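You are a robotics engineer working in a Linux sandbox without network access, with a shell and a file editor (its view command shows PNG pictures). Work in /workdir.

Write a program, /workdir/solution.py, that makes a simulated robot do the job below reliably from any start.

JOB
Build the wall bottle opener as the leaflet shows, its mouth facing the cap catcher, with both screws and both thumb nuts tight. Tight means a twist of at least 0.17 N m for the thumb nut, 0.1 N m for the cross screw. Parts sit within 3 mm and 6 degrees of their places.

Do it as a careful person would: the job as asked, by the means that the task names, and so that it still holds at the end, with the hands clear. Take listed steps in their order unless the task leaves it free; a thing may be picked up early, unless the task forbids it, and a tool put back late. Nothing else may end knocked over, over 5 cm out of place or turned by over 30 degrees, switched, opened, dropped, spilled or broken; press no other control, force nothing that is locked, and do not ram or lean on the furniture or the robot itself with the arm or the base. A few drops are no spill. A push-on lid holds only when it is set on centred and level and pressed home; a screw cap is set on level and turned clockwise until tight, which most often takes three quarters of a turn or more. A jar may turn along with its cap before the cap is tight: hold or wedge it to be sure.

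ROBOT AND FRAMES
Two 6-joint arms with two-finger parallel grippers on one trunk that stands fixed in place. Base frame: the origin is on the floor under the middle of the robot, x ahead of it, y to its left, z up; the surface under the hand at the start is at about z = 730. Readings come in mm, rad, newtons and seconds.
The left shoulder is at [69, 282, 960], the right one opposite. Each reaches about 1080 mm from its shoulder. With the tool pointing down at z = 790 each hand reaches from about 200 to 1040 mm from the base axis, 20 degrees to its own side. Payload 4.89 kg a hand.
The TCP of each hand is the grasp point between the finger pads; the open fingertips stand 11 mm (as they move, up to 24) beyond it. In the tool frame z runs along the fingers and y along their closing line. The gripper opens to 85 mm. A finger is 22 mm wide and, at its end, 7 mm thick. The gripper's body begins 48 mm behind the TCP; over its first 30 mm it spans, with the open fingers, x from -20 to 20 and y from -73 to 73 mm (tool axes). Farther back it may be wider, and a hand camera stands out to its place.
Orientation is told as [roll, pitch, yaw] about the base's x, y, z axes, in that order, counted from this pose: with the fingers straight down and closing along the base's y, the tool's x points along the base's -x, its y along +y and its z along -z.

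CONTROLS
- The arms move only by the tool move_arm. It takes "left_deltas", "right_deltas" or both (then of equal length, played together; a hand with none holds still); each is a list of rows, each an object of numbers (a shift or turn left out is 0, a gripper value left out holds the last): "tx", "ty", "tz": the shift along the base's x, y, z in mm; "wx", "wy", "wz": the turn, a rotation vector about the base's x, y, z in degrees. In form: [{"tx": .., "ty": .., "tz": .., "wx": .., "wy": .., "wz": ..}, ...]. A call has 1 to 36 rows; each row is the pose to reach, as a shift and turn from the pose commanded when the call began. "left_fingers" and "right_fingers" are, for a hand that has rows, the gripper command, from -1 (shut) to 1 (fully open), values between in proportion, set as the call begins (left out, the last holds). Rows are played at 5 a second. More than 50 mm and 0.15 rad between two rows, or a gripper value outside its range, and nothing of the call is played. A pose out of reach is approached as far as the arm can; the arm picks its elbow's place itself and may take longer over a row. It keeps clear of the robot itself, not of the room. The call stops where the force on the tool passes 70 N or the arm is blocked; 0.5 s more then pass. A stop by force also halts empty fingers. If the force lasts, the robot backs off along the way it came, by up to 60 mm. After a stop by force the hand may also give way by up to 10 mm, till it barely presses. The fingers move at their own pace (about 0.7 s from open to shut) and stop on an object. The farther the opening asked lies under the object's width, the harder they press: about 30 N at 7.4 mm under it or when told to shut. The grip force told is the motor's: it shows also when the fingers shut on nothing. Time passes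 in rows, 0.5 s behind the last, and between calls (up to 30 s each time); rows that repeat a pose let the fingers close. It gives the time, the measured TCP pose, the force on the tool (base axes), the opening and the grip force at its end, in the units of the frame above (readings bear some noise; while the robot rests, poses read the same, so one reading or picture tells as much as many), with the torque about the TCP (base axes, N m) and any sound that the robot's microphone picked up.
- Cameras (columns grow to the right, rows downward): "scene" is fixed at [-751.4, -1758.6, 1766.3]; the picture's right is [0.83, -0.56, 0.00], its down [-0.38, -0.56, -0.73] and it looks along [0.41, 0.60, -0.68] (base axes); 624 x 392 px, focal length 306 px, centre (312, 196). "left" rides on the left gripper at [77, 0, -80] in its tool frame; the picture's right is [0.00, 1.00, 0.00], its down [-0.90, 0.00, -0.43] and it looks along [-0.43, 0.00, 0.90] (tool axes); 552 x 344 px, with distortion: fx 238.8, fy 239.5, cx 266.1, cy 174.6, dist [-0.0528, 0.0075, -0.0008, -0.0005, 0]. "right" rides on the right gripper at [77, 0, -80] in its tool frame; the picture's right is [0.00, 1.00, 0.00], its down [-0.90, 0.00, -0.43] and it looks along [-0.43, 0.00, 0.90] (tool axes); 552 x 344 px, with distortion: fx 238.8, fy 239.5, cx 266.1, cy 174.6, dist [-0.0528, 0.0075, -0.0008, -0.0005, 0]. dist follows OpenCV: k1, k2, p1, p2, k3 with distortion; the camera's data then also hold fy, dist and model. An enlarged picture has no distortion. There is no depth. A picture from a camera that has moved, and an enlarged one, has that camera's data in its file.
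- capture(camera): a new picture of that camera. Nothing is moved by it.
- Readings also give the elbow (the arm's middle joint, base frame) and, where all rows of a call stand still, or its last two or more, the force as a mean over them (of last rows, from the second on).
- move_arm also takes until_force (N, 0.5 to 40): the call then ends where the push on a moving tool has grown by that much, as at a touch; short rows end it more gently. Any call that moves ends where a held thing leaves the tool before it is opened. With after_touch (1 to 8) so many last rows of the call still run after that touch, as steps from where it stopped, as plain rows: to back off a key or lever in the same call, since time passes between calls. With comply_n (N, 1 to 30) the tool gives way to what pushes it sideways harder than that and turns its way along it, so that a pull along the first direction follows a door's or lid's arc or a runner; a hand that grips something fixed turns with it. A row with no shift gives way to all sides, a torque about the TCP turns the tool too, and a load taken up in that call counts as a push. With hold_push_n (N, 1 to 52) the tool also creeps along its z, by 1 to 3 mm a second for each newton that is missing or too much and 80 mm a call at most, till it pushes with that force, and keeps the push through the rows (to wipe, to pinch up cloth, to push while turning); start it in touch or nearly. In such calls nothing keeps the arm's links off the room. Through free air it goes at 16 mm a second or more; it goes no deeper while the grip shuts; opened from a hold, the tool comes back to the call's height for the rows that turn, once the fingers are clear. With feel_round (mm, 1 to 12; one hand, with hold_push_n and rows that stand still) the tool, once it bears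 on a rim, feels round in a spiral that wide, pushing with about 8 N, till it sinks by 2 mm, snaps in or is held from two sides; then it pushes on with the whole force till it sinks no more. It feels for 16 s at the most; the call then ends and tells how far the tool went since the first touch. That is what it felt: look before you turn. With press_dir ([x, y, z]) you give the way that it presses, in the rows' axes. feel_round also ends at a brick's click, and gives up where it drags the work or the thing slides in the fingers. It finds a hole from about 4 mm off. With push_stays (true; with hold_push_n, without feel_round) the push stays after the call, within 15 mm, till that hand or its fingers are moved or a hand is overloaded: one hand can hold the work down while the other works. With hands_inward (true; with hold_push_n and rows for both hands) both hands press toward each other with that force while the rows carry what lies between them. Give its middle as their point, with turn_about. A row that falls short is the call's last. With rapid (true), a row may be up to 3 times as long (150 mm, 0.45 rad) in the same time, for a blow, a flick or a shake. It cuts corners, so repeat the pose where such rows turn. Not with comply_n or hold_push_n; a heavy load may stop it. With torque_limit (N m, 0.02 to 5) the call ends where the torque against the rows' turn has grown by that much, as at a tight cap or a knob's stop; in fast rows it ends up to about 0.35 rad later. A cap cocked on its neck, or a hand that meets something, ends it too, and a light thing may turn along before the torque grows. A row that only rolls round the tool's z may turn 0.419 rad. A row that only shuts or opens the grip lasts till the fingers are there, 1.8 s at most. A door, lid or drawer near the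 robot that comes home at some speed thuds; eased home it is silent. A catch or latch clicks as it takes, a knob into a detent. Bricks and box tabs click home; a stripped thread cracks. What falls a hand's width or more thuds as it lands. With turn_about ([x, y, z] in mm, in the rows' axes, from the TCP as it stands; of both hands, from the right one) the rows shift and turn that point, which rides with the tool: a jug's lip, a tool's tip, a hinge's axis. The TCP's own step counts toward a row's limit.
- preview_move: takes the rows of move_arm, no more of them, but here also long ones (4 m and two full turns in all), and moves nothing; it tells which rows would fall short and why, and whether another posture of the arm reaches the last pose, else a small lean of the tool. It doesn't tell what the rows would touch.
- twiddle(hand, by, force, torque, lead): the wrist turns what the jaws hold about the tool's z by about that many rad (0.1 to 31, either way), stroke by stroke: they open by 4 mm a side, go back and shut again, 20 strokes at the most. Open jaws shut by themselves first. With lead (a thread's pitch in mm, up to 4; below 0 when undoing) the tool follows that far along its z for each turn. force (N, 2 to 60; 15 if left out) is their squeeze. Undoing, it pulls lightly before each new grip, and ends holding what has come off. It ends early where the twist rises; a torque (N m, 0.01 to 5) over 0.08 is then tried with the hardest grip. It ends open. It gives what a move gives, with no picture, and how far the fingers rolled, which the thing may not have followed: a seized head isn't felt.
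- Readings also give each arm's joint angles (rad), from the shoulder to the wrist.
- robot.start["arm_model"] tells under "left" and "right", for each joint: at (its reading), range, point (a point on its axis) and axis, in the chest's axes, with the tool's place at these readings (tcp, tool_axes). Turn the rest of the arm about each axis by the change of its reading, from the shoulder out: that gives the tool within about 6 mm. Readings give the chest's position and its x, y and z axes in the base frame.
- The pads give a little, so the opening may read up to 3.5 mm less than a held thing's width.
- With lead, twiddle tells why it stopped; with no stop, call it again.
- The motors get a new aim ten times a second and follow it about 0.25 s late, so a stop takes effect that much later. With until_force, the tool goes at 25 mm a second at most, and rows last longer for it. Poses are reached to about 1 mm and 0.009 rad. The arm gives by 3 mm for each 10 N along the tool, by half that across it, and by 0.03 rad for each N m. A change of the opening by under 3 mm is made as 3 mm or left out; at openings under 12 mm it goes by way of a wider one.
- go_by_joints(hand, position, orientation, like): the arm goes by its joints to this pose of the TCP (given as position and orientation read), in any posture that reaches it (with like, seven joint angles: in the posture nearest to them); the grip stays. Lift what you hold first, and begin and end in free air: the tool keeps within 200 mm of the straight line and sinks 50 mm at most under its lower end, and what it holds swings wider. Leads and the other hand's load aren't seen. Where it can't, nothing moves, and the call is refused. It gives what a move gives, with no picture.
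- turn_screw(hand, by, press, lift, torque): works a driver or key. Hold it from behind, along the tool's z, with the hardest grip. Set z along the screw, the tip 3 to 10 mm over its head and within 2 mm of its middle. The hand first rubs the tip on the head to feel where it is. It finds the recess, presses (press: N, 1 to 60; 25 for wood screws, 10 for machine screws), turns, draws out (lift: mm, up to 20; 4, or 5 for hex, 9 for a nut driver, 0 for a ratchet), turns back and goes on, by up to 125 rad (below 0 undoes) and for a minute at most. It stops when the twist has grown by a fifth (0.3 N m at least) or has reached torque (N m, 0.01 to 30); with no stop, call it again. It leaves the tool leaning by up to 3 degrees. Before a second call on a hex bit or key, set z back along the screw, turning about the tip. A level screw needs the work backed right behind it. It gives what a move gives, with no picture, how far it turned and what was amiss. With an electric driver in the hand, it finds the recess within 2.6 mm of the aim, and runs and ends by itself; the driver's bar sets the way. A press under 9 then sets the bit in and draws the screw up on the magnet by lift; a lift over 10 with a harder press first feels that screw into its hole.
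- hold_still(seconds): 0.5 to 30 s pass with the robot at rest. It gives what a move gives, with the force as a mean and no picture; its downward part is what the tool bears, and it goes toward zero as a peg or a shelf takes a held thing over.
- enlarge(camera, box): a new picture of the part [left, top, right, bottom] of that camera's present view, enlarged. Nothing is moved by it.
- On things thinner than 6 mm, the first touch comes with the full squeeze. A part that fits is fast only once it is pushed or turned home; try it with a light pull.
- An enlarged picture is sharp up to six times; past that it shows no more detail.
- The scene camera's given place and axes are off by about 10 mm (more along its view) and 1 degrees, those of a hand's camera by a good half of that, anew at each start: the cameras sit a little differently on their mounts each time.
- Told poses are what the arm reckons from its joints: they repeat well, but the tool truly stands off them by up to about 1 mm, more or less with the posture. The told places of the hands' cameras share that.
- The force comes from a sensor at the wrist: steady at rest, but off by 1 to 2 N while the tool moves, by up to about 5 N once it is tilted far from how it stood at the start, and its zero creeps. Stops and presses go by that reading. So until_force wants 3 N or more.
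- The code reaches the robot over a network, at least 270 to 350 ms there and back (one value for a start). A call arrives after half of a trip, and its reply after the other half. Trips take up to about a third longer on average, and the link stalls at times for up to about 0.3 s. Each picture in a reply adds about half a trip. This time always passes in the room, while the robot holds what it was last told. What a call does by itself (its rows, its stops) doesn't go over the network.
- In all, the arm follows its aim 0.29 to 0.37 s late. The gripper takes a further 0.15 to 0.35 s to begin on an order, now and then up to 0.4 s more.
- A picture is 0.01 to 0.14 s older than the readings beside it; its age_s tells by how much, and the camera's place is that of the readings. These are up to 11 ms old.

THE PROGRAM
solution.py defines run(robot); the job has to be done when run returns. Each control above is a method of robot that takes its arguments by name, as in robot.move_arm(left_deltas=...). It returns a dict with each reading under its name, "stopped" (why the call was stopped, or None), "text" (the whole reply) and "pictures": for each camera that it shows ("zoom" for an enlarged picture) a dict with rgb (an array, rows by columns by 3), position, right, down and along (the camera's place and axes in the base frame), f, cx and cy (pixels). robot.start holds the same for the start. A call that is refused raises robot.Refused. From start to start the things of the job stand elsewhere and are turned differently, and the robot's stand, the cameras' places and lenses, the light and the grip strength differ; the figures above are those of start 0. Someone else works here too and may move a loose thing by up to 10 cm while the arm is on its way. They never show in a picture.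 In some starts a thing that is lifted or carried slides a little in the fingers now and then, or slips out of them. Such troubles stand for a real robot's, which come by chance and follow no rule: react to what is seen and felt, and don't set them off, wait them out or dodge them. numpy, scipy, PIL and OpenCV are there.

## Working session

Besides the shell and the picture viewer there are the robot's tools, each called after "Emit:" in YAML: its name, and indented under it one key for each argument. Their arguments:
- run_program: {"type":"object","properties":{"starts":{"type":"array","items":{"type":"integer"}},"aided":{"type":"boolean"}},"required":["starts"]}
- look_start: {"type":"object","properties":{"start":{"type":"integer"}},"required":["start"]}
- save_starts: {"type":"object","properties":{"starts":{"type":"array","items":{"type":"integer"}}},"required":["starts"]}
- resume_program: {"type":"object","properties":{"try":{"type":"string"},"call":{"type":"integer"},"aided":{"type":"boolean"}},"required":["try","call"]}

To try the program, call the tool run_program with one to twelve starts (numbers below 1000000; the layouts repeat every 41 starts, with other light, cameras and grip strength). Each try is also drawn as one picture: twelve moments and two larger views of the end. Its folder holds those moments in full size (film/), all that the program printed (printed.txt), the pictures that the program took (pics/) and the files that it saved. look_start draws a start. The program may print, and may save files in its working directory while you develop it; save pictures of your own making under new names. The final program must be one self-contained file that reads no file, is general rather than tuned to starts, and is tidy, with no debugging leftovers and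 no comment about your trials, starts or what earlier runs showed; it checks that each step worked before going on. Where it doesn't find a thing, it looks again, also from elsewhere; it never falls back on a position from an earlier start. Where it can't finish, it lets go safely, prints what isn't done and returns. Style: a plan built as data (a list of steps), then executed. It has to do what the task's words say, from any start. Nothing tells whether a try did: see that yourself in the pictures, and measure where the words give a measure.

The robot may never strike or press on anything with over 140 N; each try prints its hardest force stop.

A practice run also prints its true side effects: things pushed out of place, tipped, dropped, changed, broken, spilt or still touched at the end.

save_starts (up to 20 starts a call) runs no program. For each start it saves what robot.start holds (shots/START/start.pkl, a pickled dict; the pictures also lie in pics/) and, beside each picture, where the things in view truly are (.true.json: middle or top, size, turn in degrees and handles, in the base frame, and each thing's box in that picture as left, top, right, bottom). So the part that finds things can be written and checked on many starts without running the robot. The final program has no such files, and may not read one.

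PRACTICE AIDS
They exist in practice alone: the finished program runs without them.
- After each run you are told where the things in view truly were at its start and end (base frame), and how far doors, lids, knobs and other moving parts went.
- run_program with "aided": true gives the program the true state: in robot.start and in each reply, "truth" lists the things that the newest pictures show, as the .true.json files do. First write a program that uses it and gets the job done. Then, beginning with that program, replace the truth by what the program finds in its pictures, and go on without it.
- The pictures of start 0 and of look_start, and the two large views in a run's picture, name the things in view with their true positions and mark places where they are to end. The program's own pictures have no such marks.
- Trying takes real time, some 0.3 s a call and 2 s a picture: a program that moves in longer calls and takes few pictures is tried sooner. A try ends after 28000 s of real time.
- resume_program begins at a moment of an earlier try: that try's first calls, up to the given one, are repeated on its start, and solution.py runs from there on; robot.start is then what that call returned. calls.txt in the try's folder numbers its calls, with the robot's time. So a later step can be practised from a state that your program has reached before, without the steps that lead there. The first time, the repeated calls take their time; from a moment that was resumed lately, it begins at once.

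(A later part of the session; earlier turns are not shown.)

```bash
cd /workdir; cat src/a_core.py src/b_arm.py
```

```text
"""Builds the wall bottle opener: opener, screws, catcher panels, slats and thumb nuts, in the leaflet's order."""
import itertools
from collections import Counter
from contextlib import suppress
from dataclasses import dataclass, field
from functools import cached_property

import cv2
import numpy as np
from numpy.linalg import inv
from scipy import ndimage
from scipy.spatial.transform import Rotation

# ---------------------------------------------------------------------------------------------------------------------
# Poses (4 x 4 matrices, mm and degrees)
# ---------------------------------------------------------------------------------------------------------------------

TABLE = 730.0
X, Y, Z = np.eye(3)
TOOL_DOWN = np.diag([-1.0, 1.0, -1.0])


class Setback(Exception):
    """An attempt did not work out; the step may be tried again."""


def vec(*values):
    return np.array(values, float)


def unit(v):
    return v / np.maximum(np.linalg.norm(v, axis=-1, keepdims=True), 1e-12)


def dot(a, b):
    return (a * b).sum(-1)


def wrap(angle, period=360.0):
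    return (angle + period / 2) % period - period / 2


def along(heading):
    return vec(np.cos(np.radians(heading)), np.sin(np.radians(heading)), 0)


def heading_of(v):
    return np.degrees(np.arctan2(v[1], v[0]))


def angle_between(a, b):
    return np.degrees(np.arccos(np.clip(unit(a) @ unit(b), -1, 1)))


def turn(rotvec):
    return Rotation.from_rotvec(rotvec, degrees=True).as_matrix()


def rotvec_of(R):
    return Rotation.from_matrix(R).as_rotvec(degrees=True)


def swing(a, b):
    """The least rotation that takes direction a to direction b."""
    return turn(unit(np.cross(a, b)) * angle_between(a, b))


def pose(p=(0, 0, 0), R=np.eye(3)):
    T = np.eye(4)
    T[:3, :3], T[:3, 3] = R, p
    return T


def flat(x, y, z, yaw=0.0):
    return pose((x, y, z), turn(Z * yaw))


def apply(T, points):
    return np.asarray(points, float) @ T[:3, :3].T + T[:3, 3]


def shifted(T, shift):
    """A pose, or a stack of them, moved by a shift or by a stack of shifts."""
    change = np.zeros(np.shape(shift)[:-1] + (4, 4))
    change[..., :3, 3] = shift
    return T + change


def yaw_of(T):
    return heading_of(T[:3, 0])


def tool_axes(yaw=0.0, lean=0.0, toward=0.0):
    """Fingers down and turned by yaw, then leaned so that they point toward a heading."""
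    return turn(-lean * along(toward + 90)) @ turn(Z * yaw) @ TOOL_DOWN


def gap(A, B):
    """The distance and the angle between two poses."""
    return np.linalg.norm(A[:3, 3] - B[:3, 3]), np.linalg.norm(rotvec_of(A[:3, :3] @ B[:3, :3].T))


# ---------------------------------------------------------------------------------------------------------------------
# Arms
# ---------------------------------------------------------------------------------------------------------------------

UPPER_ARM, FOREARM, WRIST_SIDE, WRIST_LINK, WRIST_TO_TCP = 425.0, 392.0, 134.0, 100.0, 242.0
MAX_OPENING = 85.0
CAMERA_MOUNT = pose((77, 0, -80), np.column_stack([Y, unit(vec(-0.9027, 0, -0.4303)), unit(vec(-0.4303, 0, 0.9027))]))


def fingertip(opening):
    """How far the fingertips stand beyond the TCP."""
    return np.interp(opening, [0, 12, 25, 42, 64, 85], [24.3, 24.2, 23.5, 21.6, 17.4, 11.0])


class Hand:
    """One arm with its gripper and camera."""

    def __init__(self, robot, side):
        self.robot, self.side = robot, side
        self.sign = 1 if side == "left" else -1
        self.base = np.array(robot.start["chest position"]) + robot.start["arm_model"][side]["point"][0]
        self.lens_error, self.offset, self.table_colour = np.eye(4), np.zeros(3), None
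        self.load, self.mate = None, None
        self.read(robot.start)
        self.aim = self.pose

    def read(self, reply):
        self.reply = reply
        R = Rotation.from_euler("xyz", reply[self.side + "_orientation"]).as_matrix() @ TOOL_DOWN
        self.pose = pose(reply[self.side + "_position"] - self.offset, R)
        self.force = np.array(reply.get(self.side + "_mean force", reply[self.side + "_wrist_force"]))
        self.opening = reply[self.side + "_opening"]
        return reply

    @property
    def pads(self):
        """The tool's axes at the point where the fingers pinch their load."""
        return self.pose @ pose(Z * (fingertip(self.load.grip.width) - 6))

    def wrist(self, T):
        """For tool poses: the wrist's middle, the way that the arm heads, and the link that leads to the wrist."""
        middle = T[..., :3, 3] - WRIST_TO_TCP * T[..., :3, 2]
        x, y, _ = np.moveaxis(middle - self.base, -1, 0)
        heading = np.arctan2(y, x) + self.sign * np.arcsin(WRIST_SIDE / np.maximum(np.hypot(x, y), WRIST_SIDE))
        ahead = np.stack([np.cos(heading), np.sin(heading), 0 * heading], -1)
        return middle, ahead, unit(np.cross(T[..., :3, 2], np.cross(Z, ahead)))

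    def roll(self, T):
        link = self.wrist(T)[2]
        return np.degrees(np.arctan2(-dot(T[..., :3, 1], link), -dot(T[..., :3, 0], link)))

    def heading(self, point):
        """The yaw at which the wrist is not rolled, with the fingers down at a point."""
        return heading_of(self.wrist(pose(point, TOOL_DOWN))[1])

    def reaches(self, T, spare=0.0):
        """Whether the joints allow a pose, with the hand clear of its own forearm, the trunk and the other arm."""
        middle, ahead, link = self.wrist(T)
        forearm_end = middle - WRIST_LINK * link - self.base
        stretch = np.hypot(dot(forearm_end, ahead), forearm_end[..., 2])
        bend = np.degrees(np.arctan2(link[..., 2], dot(link, ahead)))
        sideways = self.sign * dot(T[..., :3, 2], np.cross(Z, ahead))
        trunk = 290 + 0.3 * np.maximum(-self.sign * middle[..., 1] - 220, 0)
        return ((270 + spare < stretch) & (stretch < UPPER_ARM + FOREARM - 6 - spare) & (-60 < bend) & (bend < 100)
                & (-0.95 < sideways) & (sideways < 0.77 - spare / 400) & (middle[..., 0] > trunk + spare)
                & (np.abs(self.roll(T)) < 170 - spare / 2))

    def between(self, A, B, step=45.0, angle_step=8.0):
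        """Poses from A to B on a straight line; the hand rolls the way that its wrist allows."""
        lean = rotvec_of(swing(A[:3, 2], B[:3, 2]))
        twist = rotvec_of((turn(lean) @ A[:3, :3]).T @ B[:3, :3])[2]
        shift = B[:3, 3] - A[:3, 3]
        untwisted = pose(B[:3, 3], turn(lean) @ A[:3, :3])
        roll = self.roll(A) + wrap(self.roll(untwisted) - self.roll(A))
        twist -= 360 * round((self.roll(B) - (roll - twist)) / 360)
        angle = np.hypot(np.linalg.norm(lean), twist)
        count = max(1, int(np.ceil(max(np.linalg.norm(shift) / step, angle / angle_step))))
        return [pose(A[:3, 3] + s * shift, turn(s * lean) @ A[:3, :3] @ turn(Z * s * twist))
                for s in np.arange(1, count + 1) / count]

    def play(self, poses, opening=None, pressing=False, **options):
        """One call of move_arm through these poses. A hand that falls short of them aims from where it is, unless it is
        meant to be pressing on something."""
        rows = [dict(zip(("tx", "ty", "tz", "wx", "wy", "wz"),
                         map(float, np.r_[T[:3, 3] - self.aim[:3, 3], rotvec_of(T[:3, :3] @ self.aim[:3, :3].T)])))
                for T in poses]
        options[self.side + "_deltas"] = rows
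        if opening is not None:
            options[self.side + "_fingers"] = float(np.clip(2 * opening / MAX_OPENING - 1, -1, 1))
        reply = self.read(self.robot.move_arm(**options))
        DEV.call(self, options, reply)  # DEV
        distance, angle = gap(self.pose, poses[-1])
        self.aim = self.pose if reply["stopped"] or not pressing and (distance > 1.5 or angle > 1) else poses[-1]
        for hand in (self, self.mate):
            if hand.load and f"({hand.side} hand): the held thing left" in (reply["stopped"] or ""):
                hand.lose()
        return reply

    def lose(self):
        load, self.load = self.load, None
        load.thing.pose, load.thing.lost = self.pose @ load.held, True
        self.fingers(load.grip.width + 10)
        raise Setback(f"the {load.thing.kind.name} slipped out of the fingers")

    def follow(self, path, opening=None):
        """Follows poses through free air, and checks that the hand got there."""
        while path:
            count = next((i for i, T in enumerate(path[:36]) if gap(T, self.aim)[1] > 160), 36)
            end = path[:count][-1]
            reply = self.play(path[:count], opening)
            if not reply["stopped"] and 1.5 < gap(self.pose, end)[0] < 40:
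                reply = self.play(self.between(self.aim, end, 10))
            distance, angle = gap(self.pose, end)
            if reply["stopped"] or distance > 4 or angle > 3:
                DEV.short(self, path[:count])  # DEV
                raise Setback(f"the {self.side} hand fell short by {distance:.0f} mm ({reply['stopped']})")
            path, opening = path[count:], None

    def move(self, goal, opening=None, step=25.0):
        self.follow(self.between(self.aim, goal, step), opening)

    def approach(self, goal, step):
        """Moves to a pose among other things, and goes back if it touches one."""
        start = self.aim
        if self.play(self.between(start, goal, step), until_force=9)["stopped"]:
            self.move(start)
            raise Setback(f"the {self.side} hand met something on its way")

    def settle(self, goal):
        """Moves to a pose close by, and aims off once if the hand misses it sideways."""
        self.move(goal)
        miss = (goal[:3, 3] - self.pose[:3, 3]) * vec(1, 1, 0)
        if np.linalg.norm(miss) > 0.65:
            self.play([shifted(self.aim, 0.7 * miss)])

    def wiggle(self, width, twist):
        """Presses down lightly and circles outward, so that the load drops into a hole close by."""
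        start, k = self.pose, np.arange(26)
        shifts = [width * min(0.3 + i / 25, 1) * along(55 * i) - Z * min(0.5 + i / 10, 1.4) for i in k]
        path = [pose(start[:3, 3] + shift, turn(Z * twist * np.sin(0.65 * i)) @ start[:3, :3]) for i, shift in zip(k, shifts)]
        self.play(path + [shifted(start, -Z * 1.4)], pressing=True)

    def feel(self, shift, force=4.0, step=4.0):
        """Moves by a shift or till it touches something, and tells whether it did."""
        return bool(self.play(self.between(self.aim, shifted(self.aim, shift), step), until_force=force)["stopped"])

    def fingers(self, opening):
        self.play([self.aim], opening, pressing=True)

    def use(self, skill, **arguments):
        reply = self.read(getattr(self.robot, skill)(hand=self.side, **arguments))
        self.aim = self.pose
        return reply

    def look(self, point=None, span=None):
        """An enlarged picture that shows a span of mm round a point, or all that the fingers leave free."""
        box = vec(106, 4, 426, 204)
        if point is not None:
            lens = self.robot.start["pictures"][self.side]
            size = vec(*lens["rgb"].shape[1::-1])
            p = apply(inv(self.pose @ CAMERA_MOUNT @ self.lens_error), point)
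            half = size * np.clip(span * lens["f"] / p[2] / size[1], 1 / 6, 1) / 2
            middle = np.clip(lens["f"] * p[:2] / p[2] + (lens["cx"], lens["cy"]), half, size - half)
            box = np.r_[middle - half, middle + half]
        reply = self.robot.enlarge(camera=self.side, box=[int(v) for v in box])
        view = View(reply["pictures"]["zoom"], self)
        self.pose = view.tool
        DEV.picture(self, reply)  # DEV
        return view
```

```bash
cd /workdir; cat src/c_view.py
```

```text
# ---------------------------------------------------------------------------------------------------------------------
# Pictures, and fitting known shapes to them
# ---------------------------------------------------------------------------------------------------------------------


def block(x, y, z):
    """A box as its low and its high corner, from its three ranges."""
    return np.array([sorted(x), sorted(y), sorted(z)], float).T


def corners_of(box):
    return np.array(list(itertools.product(*box.T)))


def hidden(points, eye, boxes):
    """Which points lie behind or in one of the boxes, seen from the eye."""
    out = np.zeros(len(points), bool)
    ray = points - eye
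    ray = np.where(np.abs(ray) < 1e-9, 1e-9, ray)
    for low, high in boxes:
        a, b = (low - eye) / ray, (high - eye) / ray
        enter, leave = np.minimum(a, b).max(1), np.maximum(a, b).min(1)
        out |= (enter < leave) & (enter < 1) & (leave > 0)
    return out


def sample(image, uv, border=cv2.BORDER_CONSTANT):
    return cv2.remap(image, uv.astype(np.float32), None, cv2.INTER_LINEAR, borderMode=border)


def finger_boxes(opening, margin=0.0):
    """The fingers and their links, in the tool frame."""
    tip, m = fingertip(opening), margin
    boxes = [block((-20 - m, 20 + m), (-45 - m, 45 + m), (-80, -48 + m))]
    for s in (-1, 1):
        inner = opening / 2 - m
        boxes += [block((-11 - m, 11 + m), (s * inner, s * (opening / 2 + 7.5 + m)), (tip - 38, tip + m)),
                  block((-8 - m, 8 + m), (s * inner, s * (opening / 2 + 14 + m)), (tip - 38, tip - 6 + m)),
                  block((-14 - m, 14 + m), (s * inner, s * (opening / 2 + 27 + m)), (-70, tip - 39 + m)),
                  block((-20 - m, 20 + m), (s * 0.3 * inner, s * (62 + 0.12 * opening + m)), (-80, tip - 56 + m))]
    return boxes


# Colours are logarithms: red over green, green over blue and brightness, counted from the table's colour. Each material
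# has a mean, a spread and the correlations between the three.
MATERIALS = {
    "table": ((0, 0, -0.04), (0.014, 0.017, 0.12), (0.5, -0.3, -0.3)),
    "paper": ((-0.01, -0.03, 0.2), (0.017, 0.018, 0.08), (0.5, -0.1, -0.1)),
    "black": ((0.01, -0.03, -0.83), (0.016, 0.018, 0.14), (0.3, 0, 0)),
    "green": ((-0.38, 0.29, -0.43), (0.045, 0.052, 0.15), (-0.8, 0.5, -0.5)),
    "oak": ((0.23, 0.27, -0.24), (0.03, 0.051, 0.13), (0.5, -0.6, -0.2)),
    "maple": ((0.12, 0.19, -0.11), (0.044, 0.056, 0.29), (0.9, -0.8, -0.8)),
    "walnut": ((0.12, 0.11, -0.63), (0.024, 0.033, 0.23), (0.7, -0.2, -0.1)),
    "redwood": ((0.46, 0.04, -0.73), (0.054, 0.031, 0.14), (0.7, -0.3, -0.3)),
    "red": ((0.9, 0.02, -0.67), (0.144, 0.05, 0.29), (0.8, -0.8, -0.8)),
    "brass": ((0.2, 0.88, -0.52), (0.042, 0.097, 0.27), (0.7, -0.8, -0.6)),
}


def likelihood(colours, material):
    mean, spread, (ab, al, bl) = MATERIALS[material]
    whiten = np.linalg.cholesky(np.linalg.inv(np.outer(spread, spread) * [[1, ab, al], [ab, 1, bl], [al, bl, 1]])).T
    z = cv2.transform(colours, np.column_stack([whiten, -whiten @ mean]))
    return np.float32(np.linalg.det(whiten)) * cv2.pow(1 + cv2.transform(z * z, np.full((1, 3), 0.25)), -3.5)


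class View:
    """An undistorted picture from a hand's camera, with the camera's place and what stands in front of it."""

    def __init__(self, picture, hand):
        self.hand, self.rgb = hand, picture["rgb"].astype(np.float32)
        self.f, self.middle = picture["f"], vec(picture["cx"], picture["cy"])
        axes = Rotation.from_matrix(np.column_stack([picture["right"], picture["down"], picture["along"]])).as_matrix()
        self.reading = pose(hand.pose[:3, 3] + hand.offset, axes @ CAMERA_MOUNT[:3, :3].T)
        self.finger_boxes, self.screens = finger_boxes(hand.opening, 1.0), []
        self.tone = cv2.GaussianBlur(self.rgb + 25, (0, 0), 0.8)
        self.mount()

    def mount(self):
        """Places the camera by what is known of its hand."""
        self.tool = shifted(self.reading, -self.hand.offset)
        self.frame = self.tool @ CAMERA_MOUNT @ self.hand.lens_error

    @cached_property
    def colours(self):
        logs = np.log(cv2.GaussianBlur(self.rgb, (0, 0), 0.7) + 8)
        return cv2.transform(logs, np.array([[1, -1, 0], [0, 1, -1], [1 / 3] * 3]))

    @cached_property
    def likelihoods(self):
        return sum(likelihood(self.colours - self.hand.table_colour, material) for material in MATERIALS)

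    def share(self, material, covered):
        """How likely each pixel is to show a material. Steel has no colour of its own: where known things cover the table
        it is what is grey, and elsewhere what is grey, stands out from its surroundings and glitters."""
        colours = self.colours - self.hand.table_colour
        if material != "steel":
            return likelihood(colours, material) / self.likelihoods
        size, tint = colours.shape[1::-1], np.hypot(colours[..., 0] + 0.015, colours[..., 1] + 0.035)
        scale = self.scale(self.at_height(vec(*size) / 2, TABLE))
        grey = np.exp(-(tint / 0.13) ** 4)
        levels = np.clip(np.where(grey[..., None] > 0.5, colours, (0, 0, -0.2)) * 80 + 128, 0, 255).astype(np.uint8)
        small = cv2.resize(levels, None, None, 0.5 / scale, 0.5 / scale, cv2.INTER_AREA)
        surroundings = (cv2.resize(cv2.medianBlur(small, 13), size).astype(np.float32) - 128) / 80
        contrast = np.minimum(np.linalg.norm((colours - surroundings) * np.float32([10, 10, 3]), axis=-1), 1.5) * grey
        dy, dx = np.array(np.gradient(colours[..., 2])) * scale * cv2.erode(grey, np.ones((3, 3)))
        xx, xy, yy = (cv2.GaussianBlur(product, (0, 0), 3 * scale) for product in (dx * dx, dx * dy, dy * dy))
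        glitter = np.clip((xx + yy - np.hypot(xx - yy, 2 * xy)) / 0.05 ** 2, 0, 1)
        if scale > 3:
            light = cv2.GaussianBlur(colours[..., 2], (0, 0), 0.6)
            grain = cv2.GaussianBlur((light - cv2.GaussianBlur(light, (0, 0), 0.45 * scale)) ** 2, (0, 0), 0.45 * scale)
            contrast = grey * grain ** 2 / (grain ** 2 + max(0.02 ** 2, 6 * np.median(grain)) ** 2)
        on_things = np.exp(-(tint / np.maximum(0.55 * cv2.GaussianBlur(tint, (0, 0), 8 * scale), 0.05)) ** 4)
        return np.minimum(cv2.GaussianBlur(np.maximum(contrast * glitter, covered * on_things), (0, 0), 0.6 * scale), 1)

    def outline(self, screens, margin=0.0):
        """The pixels that show boxes, each given with its pose."""
        mask = np.zeros(self.rgb.shape[:2], np.uint8)
        for T, box in screens:
            corners = apply(T, corners_of(box + [[-margin], [margin]]))
            if self.scale(corners).max() > 0:
                pixels = np.clip(self.project(corners), -9999, 9999).round().astype(np.int32)
                cv2.fillConvexPoly(mask, cv2.convexHull(pixels), 1)
        return mask > 0

    @property
    def eye(self):
        return self.frame[:3, 3]

    def project(self, points):
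        p = apply(inv(self.frame), points)
        return self.f * p[..., :2] / np.maximum(p[..., 2:], 1) + self.middle - 0.5

    def rays(self, pixels):
        xy = (np.asarray(pixels, float) + 0.5 - self.middle) / self.f
        return np.concatenate([xy, np.ones_like(xy[..., :1])], -1) @ self.frame[:3, :3].T

    def at_height(self, pixels, z):
        ray = self.rays(pixels)
        return self.eye + ray * (z - self.eye[2]) / ray[..., 2:]

    def scale(self, point):
        """Pixels for each mm at a point."""
        return self.f / apply(inv(self.frame), point)[..., 2]

    def sees(self, points, border=3):
        uv = self.project(points)
        seen = np.all((uv > border) & (uv < vec(*self.rgb.shape[1::-1]) - 1 - border), axis=1)
        for T, boxes in [(self.tool, self.finger_boxes)] + self.screens:
            seen &= ~hidden(apply(inv(T), points), apply(inv(T), self.eye), boxes)
        return seen

    def steps(self, uv, normal, reach):
        """How strongly the colour changes along each normal, for offsets within the reach."""
        offsets = np.arange(-np.ceil(reach) - 1, np.ceil(reach) + 1.1, 0.5)
        line = uv[:, None] + normal[:, None] * offsets[None, :, None]
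        tangent = normal[:, None, ::-1] * vec(1, -1)
        tones = sum(sample(self.tone, line + k * tangent, cv2.BORDER_REPLICATE) for k in (-1.5, 0, 1.5)) / 3
        change = (tones[:, 2:] - tones[:, :-2]) / ndimage.uniform_filter1d(tones, 25, axis=1, mode="nearest")[:, 1:-1]
        grey = change.mean(2, keepdims=True)
        return offsets[1:-1], np.sqrt(grey[..., 0] ** 2 + 6 * ((change - grey) ** 2).mean(2))


class Shape:
    """The edges of a rigid thing, in its own frame, and the boxes that hide them."""

    def __init__(self, bevel=0.0):
        self.bevel = bevel
        self.rows = np.zeros((0, 4, 3))
        self.boxes = []

    def line(self, a, b, face_a=Z, face_b=Z, spacing=2.5, inset=1.0):
        a, b = vec(*a), vec(*b)
        length = np.linalg.norm(b - a)
        at = np.linspace(inset, length - inset, max(2, int(length / spacing)))
        self.rows = np.r_[self.rows, [[a + s * unit(b - a), unit(b - a), face_a, face_b] for s in at]]

    def ring(self, centre, radius, count=20, face=Z):
        spokes = [along(a) for a in np.arange(count) * 360 / count]
        self.rows = np.r_[self.rows, [[centre + radius * s, np.cross(Z, s), face, face] for s in spokes]]

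    def rim(self, x, y, z):
        corners = [(x[0], y[0], z), (x[1], y[0], z), (x[1], y[1], z), (x[0], y[1], z)]
        for a, b in zip(corners, corners[1:] + corners[:1]):
            self.line(a, b)

    def solid(self, x, y, z, foot=True):
        """The twelve edges of a box, or the eight above its foot."""
        box = block(x, y, z)
        self.boxes.append(box + [[0.2], [-0.2]])
        for axis, i, j in itertools.product(range(3), (0, 1), (0, 1)):
            u, v = (axis + 1) % 3, (axis + 2) % 3
            a, b = box.copy()
            a[u] = b[u] = box[i, u]
            a[v] = b[v] = box[j, v]
            if foot or b[2] > box[0, 2]:
                self.line(a, b, np.eye(3)[u] * (2 * i - 1), np.eye(3)[v] * (2 * j - 1))

    def edges(self, eye):
        """The points and directions of the edges that show from an eye."""
        points, tangents, face_a, face_b = self.rows.transpose(1, 0, 2)
        a, b = dot(unit(eye - points), face_a), dot(unit(eye - points), face_b)
        shows = (np.maximum(a, b) > 0.05) & ~hidden(points, eye, self.boxes)
        share = np.where(np.minimum(a, b) > 0, 0.5, (a > b) == (a + b > 0))[:, None]
        cut = self.bevel * (dot(face_a, face_b) < 0.5)[:, None] * (share * face_a + (1 - share) * face_b)
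        return (points - cut)[shows], tangents[shows]


class Round:
    """The edges of a turned thing, from its outline: (radius, height) from the foot up. Rings are further circles, as
    (radius, height, the way their face looks)."""

    def __init__(self, outline, rings=(), spacing=1.0):
        self.outline, self.spacing = np.array(outline, float), spacing
        slope = unit(np.diff(self.outline, axis=0))
        self.normals = slope[:, ::-1] * vec(1, -1)
        circles = [(*self.outline[i + 1], self.normals[i], self.normals[i + 1])
                   for i in range(len(slope) - 1) if slope[i] @ slope[i + 1] < 0.85]
        circles += [(r, z, vec(*face), vec(*face)) for r, z, face in rings]
        self.rows = np.array([[r * s + z * Z, np.cross(Z, s), a[0] * s + a[1] * Z, b[0] * s + b[1] * Z]
                              for r, z, a, b in circles
                              for s in map(along, np.linspace(0, 360, max(10, int(6 * r / spacing)), endpoint=False))])

    def edges(self, eye):
        points, tangents, face_a, face_b = self.rows.transpose(1, 0, 2)
        sight = unit(eye - points)
        shows = np.maximum(dot(sight, face_a), dot(sight, face_b)) > 0.05
        points, tangents = [points[shows]], [tangents[shows]]
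        for a, b, (out, up) in zip(self.outline, self.outline[1:], self.normals):
            length = np.linalg.norm(b - a)
            cosine = (a[0] * out - (eye[2] - a[1]) * up) / max(out * np.hypot(*eye[:2]), 1e-9)
            if abs(cosine) < 1 and length > 1.5 * self.spacing:
                for sign in (-1, 1):
                    spoke = along(heading_of(eye) + sign * np.degrees(np.arccos(cosine)))
                    ends = np.array([r * spoke + z * Z for r, z in (a, b)])
                    count = int(length / self.spacing * 1.5)
                    points.append(ends[0] + np.outer((np.arange(count) + 0.5) / count, ends[1] - ends[0]))
                    tangents.append(np.tile(unit(ends[1] - ends[0]), (count, 1)))
        points, tangents = np.concatenate(points), np.concatenate(tangents)
        path = points[:, None] + unit(eye - points)[:, None] * (self.spacing * np.arange(1, 25))[:, None]
        radius = np.interp(path[..., 2], *self.outline.T[::-1], left=0, right=0)
        shows = ~np.any(np.hypot(path[..., 0], path[..., 1]) < radius - 0.3, axis=1)
        return points[shows], tangents[shows]


class Assembly:
    """The edges of things that are fitted together, as far as they do not hide each other. Members are pairs of a kind and
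    its place."""

    def __init__(self, members):
        self.members = members

    def edges(self, eye):
        shown = []
        for kind, place in self.members:
            points, tangents = kind.shape.edges(apply(inv(place), eye))
            points, tangents = apply(place, points), tangents @ place[:3, :3].T
            covered = np.zeros(len(points), bool)
            for other, back in ((other, inv(T)) for other, T in self.members if T is not place):
                covered |= hidden(apply(back, points), apply(back, eye), [box for _, box in other.bulk])
            shown.append((points[~covered], tangents[~covered]))
        return map(np.concatenate, zip(*shown))


def nudge(T, delta):
    return T @ pose(delta[:3], turn(delta[3:]))


def match_edges(view, shape, T, reach):
    """Finds the picture's edge across each edge point of the shape, within so many mm."""
    points, tangents = shape.edges(apply(inv(T), view.eye))
    seen = view.sees(apply(T, points))
    points, tangents = points[seen], tangents[seen]
    if len(points) == 0:
        return points, np.zeros((0, 2)), np.zeros(0), np.zeros(0)
    uv = view.project(apply(T, points))
    normal = unit(view.project(apply(T, points + 0.2 * tangents)) - uv)[:, ::-1] * vec(1, -1)
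    reach = max(reach * view.scale(apply(T, points.mean(0))), 2.0)
    offsets, step = view.steps(uv, normal, reach)
    peaks = (step[:, 1:-1] >= step[:, :-2]) & (step[:, 1:-1] > step[:, 2:])
    worth = np.sqrt(step[:, 1:-1]) * peaks * np.exp(-(offsets[1:-1] / reach) ** 2)
    best, row = worth.argmax(1) + 1, np.arange(len(uv))
    before, peak, after = step[row, best - 1], step[row, best], step[row, best + 1]
    offset = offsets[best] + 0.25 * (after - before) / np.maximum(2 * peak - before - after, 1e-6)
    weight = np.clip((peak - 0.012) / 0.05, 0, 1) * peaks[row, best - 1]
    return points, normal, (uv * normal).sum(1) + offset * (weight > 0), weight


@dataclass
class Fit:
    pose: np.ndarray
    support: float
    count: int


def fit(views, shape, start, slack, reaches, about, lens_slack=(0,) * 6):
    """Moves a shape till its edges lie on the pictures' edges. Slack is the likely error of the start along and about
    the axes of a frame; with lens_slack the camera's place on its hand is found too."""
    inner = inv(about) @ start
    sigma = vec(*slack, *lens_slack)
    free = np.flatnonzero(sigma)
    frames = [view.frame for view in views]
    delta = np.zeros(12)

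    def placed(d):
        return nudge(about, d[:6]) @ inner

    def misses(d, matches):
        out, T = [], placed(d)
        for view, frame, (points, normal, target, _) in zip(views, frames, matches):
            view.frame = nudge(frame, d[6:]) if any(lens_slack) else frame
            out.append((view.project(apply(T, points)) * normal).sum(1) - target)
        return np.concatenate(out)

    for reach in reaches:
        matches = [match_edges(view, shape, placed(delta), reach) for view in views]
        weight = np.concatenate([m[3] for m in matches])
        if len(weight) < 8:
            return Fit(start, 0.0, 0)
        pixel = np.concatenate([np.full(len(m[3]), view.scale(start[:3, 3])) for view, m in zip(views, matches)])
        slope = np.column_stack([misses(delta + 0.01 * np.eye(12)[i], matches) for i in free])
        miss = misses(delta, matches)
        slope = (slope - miss[:, None]) / 0.01
        change = np.zeros(len(free))
        for width in (1.0, 0.6, 0.4, 0.3, 0.3):
            trust = weight / (1 + ((miss + slope @ change) / np.maximum(width * reach * pixel, 0.5)) ** 2) ** 2
            trust /= np.maximum(pixel / 3, 1) ** 2
            normal_matrix = slope.T @ (slope * trust[:, None]) + np.diag(sigma[free] ** -2.0)
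            change = -np.linalg.solve(normal_matrix, slope.T @ (trust * miss) + delta[free] / sigma[free] ** 2)
        delta[free] += change
        miss = misses(delta, matches)
    agrees = np.abs(miss) < np.maximum(0.5 * reaches[-1] * pixel, 0.9)
    return Fit(placed(delta), float(np.mean(agrees * np.minimum(2 * weight, 1))), len(miss))
```

```bash
cd /workdir; cat src/d_parts.py
```

```text
# ---------------------------------------------------------------------------------------------------------------------
# The parts. Each has its origin in the middle of its foot as it stands when fitted.
# ---------------------------------------------------------------------------------------------------------------------

BOARD_TOP, POCKET_FLOOR, GROOVE_FLOOR, NOTCH_FLOOR, SLAT_TOP, STUD_TOP = 20.0, 17.0, 14.0, 64.0, 76.0, 82.0
POCKET_X, SCREW_Y, SIDE_X, SIDE_Y, BOTTOM_X, STUDS_X = -75.0, 31.0, 92.0, 52.0, 130.0, (66.0, 118.0)
FLANGE, HOOD_Y = 4.0, 21.0
HOOD = [(-23, 4), (-16.5, 22), (-5.5, 28.5), (8, 32), (22, 30), (22, 4)]


def both(half):
    return -half, half


def board_shape():
    shape = Shape()
    shape.solid(both(150), both(65), (0, BOARD_TOP), foot=False)
    shape.rim((POCKET_X - 26.6, POCKET_X + 26.6), both(40.6), BOARD_TOP)
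    for s in (-1, 1):
        shape.line((39.6, 57.4 * s, BOARD_TOP), (144.4, 57.4 * s, BOARD_TOP))
        shape.line((39.6, 46.6 * s, BOARD_TOP), (124, 46.6 * s, BOARD_TOP))
        shape.line((39.6, 46.6 * s, BOARD_TOP), (39.6, 57.4 * s, BOARD_TOP))
        shape.line((BOTTOM_X + 5.4 * s, -46, BOARD_TOP), (BOTTOM_X + 5.4 * s, 46, BOARD_TOP))
        shape.ring(vec(POCKET_X, SCREW_Y * s, POCKET_FLOOR), 2.5, 12)
    for radius in (4.5, 8):
        shape.ring(vec(-131, 0, BOARD_TOP), radius)
    return shape


def opener_shape():
    shape = Shape()
    shape.solid(both(26), both(40), (0, FLANGE))
    shape.boxes += [block((-16, 21.5), both(HOOD_Y - 0.3), (3, 21)), block((-5, 21.5), both(HOOD_Y - 0.3), (3, 28))]
    faces = [unit(vec(a[1] - b[1], 0, b[0] - a[0])) for a, b in zip(HOOD, HOOD[1:])]
    for s in (-1, 1):
        shape.ring(vec(0, SCREW_Y * s, FLANGE), 3.4, 14)
        for a, b, face in zip(HOOD, HOOD[1:], faces):
            shape.line((a[0], HOOD_Y * s, a[1]), (b[0], HOOD_Y * s, b[1]), Y * s, face, inset=0.5)
        shape.line((-23, HOOD_Y * s, FLANGE), (22, HOOD_Y * s, FLANGE), Y * s, Y * s)
        shape.line((22, 17 * s, FLANGE), (22, 17 * s, 21.5), X, X)
    shape.line((22, -HOOD_Y, 30), (22, HOOD_Y, 30), X, Z)
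    shape.line((22, -17, 21.5), (22, 17, 21.5), X, X)
    return shape


def side_shape():
    shape = Shape(bevel=0.6)
    shape.boxes.append(block(both(4.8), both(51.8), (0.2, 49.8)))
    outline = [(-52, 0), (-52, 56), (-43.5, 56), (-43.5, 50), (-8.5, 50), (-8.5, 56), (8.5, 56), (8.5, 50), (43.5, 50),
               (43.5, 56), (52, 56), (52, 0), (-52, 0)]
    faces = [unit(vec(0, a[1] - b[1], b[0] - a[0])) for a, b in zip(outline, outline[1:])]
    for a, b, face, next_face in zip(outline, outline[1:], faces, faces[1:] + faces[:1]):
        shape.line((-5, *b), (5, *b), face, next_face, spacing=1.5)
        for s in (-1, 1):
            shape.line((5 * s, *a), (5 * s, *b), X * s, face)
    return shape


def plain_shape(x, y, z, hole=None):
    shape = Shape(bevel=0.6)
    shape.solid(both(x / 2), both(y / 2), (0, z))
    if hole:
        shape.ring(Z * z, hole / 2)
        shape.ring(Z * 0, hole / 2, face=-Z)
    return shape


def leaflet_shape():
    shape = Shape()
    shape.line((0, -210, 0), (0, 210, 0), spacing=4)
    for y in both(210):
        shape.line((0, y, 0), apply(LEAFLET_LEAN, (0, y, 120)), spacing=4)
    return shape


LEAFLET_LEAN = pose(R=turn(Y * 20))
SCREW_SHAPE = Round([(0, 0), (2.1, 0), (2.8, 1.4), (2.8, 10.7), (5.45, 10.7), (5.45, 13.7), (3.8, 15.2), (0, 15.2)],
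                    spacing=0.5)
NUT_SHAPE = Round([(0, 0), (6.5, 0), (6.5, 5), (12.3, 5), (12.3, 14.5), (11.5, 15), (0, 15)],
                  [(3.3, 15, (0, 1)), (3.3, 0, (0, -1))])
DRIVER_SHAPE = Round([(0, 0), (0.8, 0), (2.8, 2.6), (2.9, 98), (8, 98), (12.4, 103), (12.5, 123), (15.6, 140), (16.3, 190),
                      (14.5, 198), (10, 202), (4, 204), (0, 204)],
                     [(2.9, 15, (1, 0)), (12.5, 123, (1, 0)), (16.3, 187, (1, 0))], spacing=1.5)
SHAFT_SHAPE = Round([(0, 0), (0.8, 0), (2.8, 2.6), (2.9, 65)], [(2.9, 15, (1, 0))])


@dataclass(eq=False)
class Grip:
    """The tool's pose in a thing's frame, the width that it pinches, and whether the thing can be fitted in this grip."""
    tool: np.ndarray
    width: float
    cost: float
    final: bool


def pinches(point, closing, approach, width, leans=(0,), spots=((0, 8),), cost=0.0, final=True):
    """Grips on a point, leaned about the closing line. A spot is where the point lies on the pads: how far toward
    their leading edge, and how far behind their tip."""
    grips = []
    for lean, (across, depth), flip in itertools.product(leans, spots, (1, -1)):
        z = turn(closing * lean) @ approach
        R = np.column_stack([np.cross(flip * closing, z), flip * closing, z])
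        spot = vec(-across * flip * (np.sign(lean) or 1), 0, fingertip(width) - depth)
        grips.append(Grip(pose(vec(*point) - R @ spot, R), width, cost + abs(across) / 20, final))
    return grips


def all_round(size, closing, approach, cost):
    """Grips across a board of this size from every side, none so deep that the board would meet the palm."""
    grips = []
    for angle in np.arange(0, 360, 22.5):
        way = turn(closing * angle) @ approach
        point = Z * size[2] / 2 - way * max(np.abs(way) @ size / 2 - 25, 0)
        grips += pinches(point, closing, way, closing @ size, spots=[(0, 8)], cost=cost, final=False)
    return grips


def by_the_edges(size, closing, face, offsets, cost):
    """Grips across a board that lies on either face, on the lower corners of the pads."""
    return [grip for way in (face, -face) for offset in offsets
            for grip in pinches(Z * size[2] / 2 + Y * offset + way * (face @ size / 2 - 3.5), closing, -way, closing @ size,
                                LEANS, [(6, 3.5)], cost + abs(offset) / 50, final=False)]


def half_turns(middle, *axes):
    return [np.eye(4)] + [pose(middle) @ pose(R=turn(180 * axis)) @ pose(-middle) for axis in axes]


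def disc(radius, z):
    """Boxes that together make up a disc."""
    return [(flat(0, 0, 0, yaw), block(both(radius), both(0.42 * radius), z)) for yaw in (0, 45, 90, 135)]


def skin(box, spacing):
    """Points all over a box."""
    axes = [np.linspace(a, b, int(np.ceil((b - a) / spacing)) + 1) for a, b in box.T]
    points = np.array(list(itertools.product(*axes)))
    return points[np.any((points == box[0]) | (points == box[1]), axis=1)]


def upright(*boxes):
    return [(np.eye(4), box) for box in boxes]


@dataclass
class Coat:
    """Patches of surface in one material: their middles, and their normals scaled by their areas."""
    material: str
    points: np.ndarray
    areas: np.ndarray


def box_coat(material, bulk, spacing):
    points, areas = [], []
    for (T, box), axis, end in itertools.product(bulk, range(3), (0, 1)):
        counts = np.where(np.arange(3) == axis, 1, np.maximum(np.round((box[1] - box[0]) / spacing), 2)).astype(int)
        size = np.where(np.arange(3) == axis, 1, (box[1] - box[0]) / counts)
        patches = box[0] + (np.array(list(np.ndindex(*counts))) + 0.5) * size
        patches[:, axis] = box[end, axis]
        points.append(apply(T, patches))
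        areas.append(np.tile(T[:3, axis] * (2 * end - 1) * size.prod(), (len(patches), 1)))
    points, areas = np.concatenate(points), np.concatenate(areas)
    outside = np.ones(len(points), bool)
    for T, box in bulk:
        probes = apply(inv(T), points + 0.1 * unit(areas))
        outside &= np.any((probes < box[0]) | (probes > box[1]), axis=1)
    return Coat(material, points[outside], areas[outside])


def round_coat(material, shape, spacing, *heights):
    points, areas = [], []
    for a, b, (out, up) in zip(shape.outline, shape.outline[1:], shape.normals):
        rings = int(np.ceil(np.linalg.norm(b - a) / spacing))
        for radius, z in a + np.outer((np.arange(rings) + 0.5) / rings, b - a):
            count = max(4, int(2 * np.pi * radius / spacing))
            for spoke in map(along, np.arange(count) * 360 / count):
                if not heights or any(low <= z <= high for low, high in heights):
                    points.append(radius * spoke + z * Z)
                    areas.append((out * spoke + up * Z) * 2 * np.pi * radius / count * np.linalg.norm(b - a) / rings)
    return Coat(material, np.array(points), np.array(areas))


@dataclass(eq=False)
class Kind:
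    """Bulk is a list of (pose, box). Coats are what it shows of which material; one material's name stands for all of
    its bulk. Twins are the poses in which it is the same. Rests are the tilts, as rotation vectors, in which it can lie,
    topples are tilts from which it drops into the first rest, and perches are tilts in which it stays only by chance."""
    name: str
    shape: object
    bulk: list
    coats: object = ()
    grips: list = field(default_factory=list)
    twins: list = field(default_factory=lambda: [np.eye(4)])
    rests: list = field(default_factory=lambda: [Z * 0])
    topples: list = field(default_factory=list)
    perches: list = field(default_factory=list)
    weight: float = 0.5

    def __post_init__(self):
        self.corners = np.concatenate([apply(T, corners_of(box)) for T, box in self.bulk])
        self.middle = (self.corners.min(0) + self.corners.max(0)) / 2
        self.radius = np.linalg.norm(self.corners - self.middle, axis=1).max()
        self.turned = isinstance(self.shape, Round)
        self.unfit = np.array([0 if grip.final else np.inf for grip in self.grips])
        self.skin = np.concatenate([apply(T, skin(box, 9)) for T, box in self.bulk])
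        if isinstance(self.coats, str):
            self.coats = [box_coat(self.coats, self.bulk, self.radius / 6)]

    def spins(self, tilt):
        """Whether it looks the same from every side when it lies at this tilt."""
        return self.turned and abs(turn(tilt)[2, 2]) > 0.99

    def lowest(self, R):
        """How far above its origin its lowest point is, with these axes."""
        if self.turned:
            return (self.shape.outline @ vec(-np.hypot(*R[2, :2]), R[2, 2])).min()
        return (self.corners @ R[2]).min()

    def lying(self, R, x, y, floor=TABLE):
        """Its pose with these axes, its middle over a point and its lowest point on the floor."""
        return pose((*(vec(x, y) - R[:2] @ self.middle), floor - self.lowest(R)), R)


SPINS = [flat(0, 0, 0, yaw) for yaw in range(0, 360, 15)]
LEANS = (0, -15, 15, -30, 30, -45, 45)
SCREW_SHANK, SCREW_HEAD, SCREW_LENGTH, SCREW_TILT = 10.7, 12.2, 15.2, 74.5
RACK_FLOOR, RACK_PITCH = 8.0, 48.0
SIDE_SIZE, BOTTOM_SIZE, SLAT_SIZE = vec(10, 104, 56), vec(10, 93, 49), vec(34, 122, 12)

BOARD = Kind("backboard", board_shape(), upright(
    block(both(150), both(65), (0, BOARD_TOP)), *[block((x - 3, x + 3), both(3), (0, STUD_TOP)) for x in STUDS_X]),
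    [box_coat("oak", upright(block(both(150), both(65), (0, BOARD_TOP))), 18)])
OPENER = Kind("opener", opener_shape(),
              upright(block(both(26), both(40), (0, FLANGE)), block((-23, 22), both(HOOD_Y), (0, 22)),
                      block((-11, 22), both(HOOD_Y), (0, 32))), "red",
              pinches((4, 0, 20), Y, -Z, 2 * HOOD_Y, LEANS, [(0, 9)])
              + pinches((0, 0, 3), X, -Z, 52, LEANS[1:], [(8.5, 1)], cost=2, final=False)
              + pinches((0, 0, 2), X, -Z, 52, range(90, 271, 15), [(0, 8)], cost=2, final=False)
              + pinches((6, 0, 20), Y, -Z, 2 * HOOD_Y, (-60, -75, 60, 75), [(0, 6)], cost=1, final=False),
              rests=[Y * 0, X * 127, X * -127, Y * 180, Y * 98], topples=[X * 60, X * -60], weight=2.8)
SIDE = Kind("side panel", side_shape(),
            upright(block(both(5), both(52), (0, 50)),
                    *[block(both(5), y, (0, 56)) for y in ((-52, -43.5), both(8.5), (43.5, 52))]), "maple",
            pinches((0, 0, 35), X, -Z, 10, LEANS[:3], [(0, 12)]) + pinches((0, 0, 41), X, -Z, 10, LEANS, [(0, 11)], cost=0.4)
            + all_round(SIDE_SIZE, X, -Z, 1) + by_the_edges(SIDE_SIZE, Z, X, [0], 0)
            + by_the_edges(vec(10, 104, 50), Z, X, [-26, 26], 0.5),
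            half_turns(Z * 28, Z), [Y * 0, Y * 90, X * 90])
BOTTOM = Kind("bottom panel", plain_shape(*BOTTOM_SIZE), upright(block(both(5), both(46.5), (0, 49))), "maple",
              [grip for y in (-28, 28) for grip in pinches((0, y, 35), X, -Z, 10, LEANS, [(0, 11)])]
              + all_round(BOTTOM_SIZE, X, -Z, 1) + by_the_edges(BOTTOM_SIZE, Z, X, [0, -25, 25], 0),
              half_turns(Z * 24.5, X, Y, Z), [Y * 0, Y * 90, X * 90])
SLAT = Kind("slat", plain_shape(*SLAT_SIZE, hole=7), upright(block(both(17), both(61), (0, 12))), "redwood",
            [grip for y in (0, -30, 30) for grip in pinches((0, y, 9), X, -Z, 34, spots=[(0, 3.5)], cost=abs(y) / 30)]
            + by_the_edges(SLAT_SIZE, X, Z, [0, -25, 25, -48, 48], 0.5) + all_round(SLAT_SIZE, Z, X, 1),
            half_turns(Z * 6, X, Y, Z), [Y * 0, Y * 90, X * 90])
SCREW = Kind("screw", SCREW_SHAPE, disc(3, (0, 11)) + disc(5.45, (SCREW_SHANK, SCREW_LENGTH)), [round_coat("steel", SCREW_SHAPE, 2)],
             pinches((0, 0, SCREW_HEAD), Y, -Z, 10.9, (14,), [(-7.2, 2.8)])
             + pinches((0, 0, SCREW_HEAD), Y, -Z, 10.9, (SCREW_TILT,), [(0, 4.3)], final=False)
             + pinches((0, 0, SCREW_HEAD), Y, -Z, 10.9, (30, 45, 60), [(-7.5, 3)], final=False)
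             + pinches((0, 0, SCREW_HEAD), Y, -Z, 10.9, (90, 105, 118), [(7.5, 3)], final=False)
             + pinches((0, 0, SCREW_HEAD + 0.6), Y, -Z, 10.9, (135, 150), [(9, 1.2)], cost=1, final=False)
             + pinches((0, 0, 2.8), Y, -Z, 5.6, (120, 135, 150, 180), [(6, 3)], cost=1, final=False)
             + pinches((0, 0, 7.8), turn(Y * -SCREW_TILT) @ X, turn(Y * -SCREW_TILT) @ -Z, 15.7, LEANS, [(7.5, 2)], 4, False),
             SPINS, [Y * SCREW_TILT, Y * 180], topples=[Y * 110], perches=[Y * 0])
NUT = Kind("thumb nut", NUT_SHAPE, disc(6.5, (0, 5)) + disc(12.5, (5, 15)), [round_coat("brass", NUT_SHAPE, 4)],
           pinches((0, 0, 10), Y, -Z, 25, spots=[(0, 5)])
           + pinches((0, 0, 10), Y, -Z, 25, range(15, 181, 15), [(0, 4), (-7, 3), (7, 3)], cost=0.3, final=False)
           + pinches((0, 0, 7), Y, -Z, 25, range(105, 151, 15), [(-3, 2.5), (-7, 2.5)], cost=0.6, final=False)
           + [grip for skew in (-22, -11, 11, 22) for lean in (60, 75, 90, 105) for way in [turn(Y * lean) @ -Z]
              for grip in pinches((0, 0, 10), turn(way * skew) @ Y, way, 26, spots=[(0, 4), (-7, 3), (7, 3)],
                                  cost=2 + abs(skew) / 11, final=False)],
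           SPINS, [Y * 0, Y * 90, Y * 180, Y * 41])
DRIVER_COLLAR = pinches((0, 0, 113), Y, -Z, 27, (90, 75, 105), [(0, 6)])
DRIVER_BUTT = pinches((0, 0, 180), Y, -Z, 32.6, spots=[(0, 19)])
DRIVER = Kind("screwdriver", DRIVER_SHAPE, disc(3, (0, 98)) + disc(12.5, (98, 130)) + disc(16.3, (130, 204)),
              [round_coat("green", DRIVER_SHAPE, 8, (98, 123), (187, 204)),
               round_coat("black", DRIVER_SHAPE, 8, (0, 15), (123, 187)), round_coat("steel", DRIVER_SHAPE, 8, (15, 98))],
              DRIVER_COLLAR + pinches((0, 0, 113), Y, -Z, 27, (60, 120), [(0, 6)], final=False)
              + pinches((0, 0, 160), Y, -Z, 32.6, range(45, 136, 15), [(0, 8)], final=False), SPINS, [Y * 87.3], weight=1.2)
RACK_BULK = upright(block(both(65.5), both(35), (0, RACK_FLOOR)),
                    *[block((a * s, b * s), both(35), (0, 26)) for a, b in ((5.5, 42.5), (53.5, 65.5)) for s in (-1, 1)])
RACK = Kind("panel rack", plain_shape(131, 70, 26), RACK_BULK,
            [box_coat("maple", upright(*[block((x - 5, x + 5), both(50), (38, 59)) for x in (-RACK_PITCH, 0, RACK_PITCH)]), 12)])
SCREW_BLOCK = Kind("screw block", plain_shape(90, 40, 22), upright(block(both(45), both(20), (0, 22))), "walnut")
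NUT_BOARD = Kind("nut board", plain_shape(110, 50, 18),
                 upright(block(both(55), both(25), (0, 18)), block(both(30), both(3), (0, 26))), "walnut")
LEAFLET = Kind("leaflet", leaflet_shape(),
               [(LEAFLET_LEAN, block((0, 6), both(212), (0, 295))), (pose(X * 196) @ inv(LEAFLET_LEAN), block((-6, 0), both(212), (0, 280)))],
               [box_coat("paper", [(LEAFLET_LEAN, block((0, 0.1), y, z)) for y, z in
                                   ((both(210), (0, 10)), ((-210, -200), (10, 80)), ((200, 210), (10, 80)))], 12),
                box_coat("table", upright(block((-16, -4), both(225), (0, 0.1))), 16)])
```

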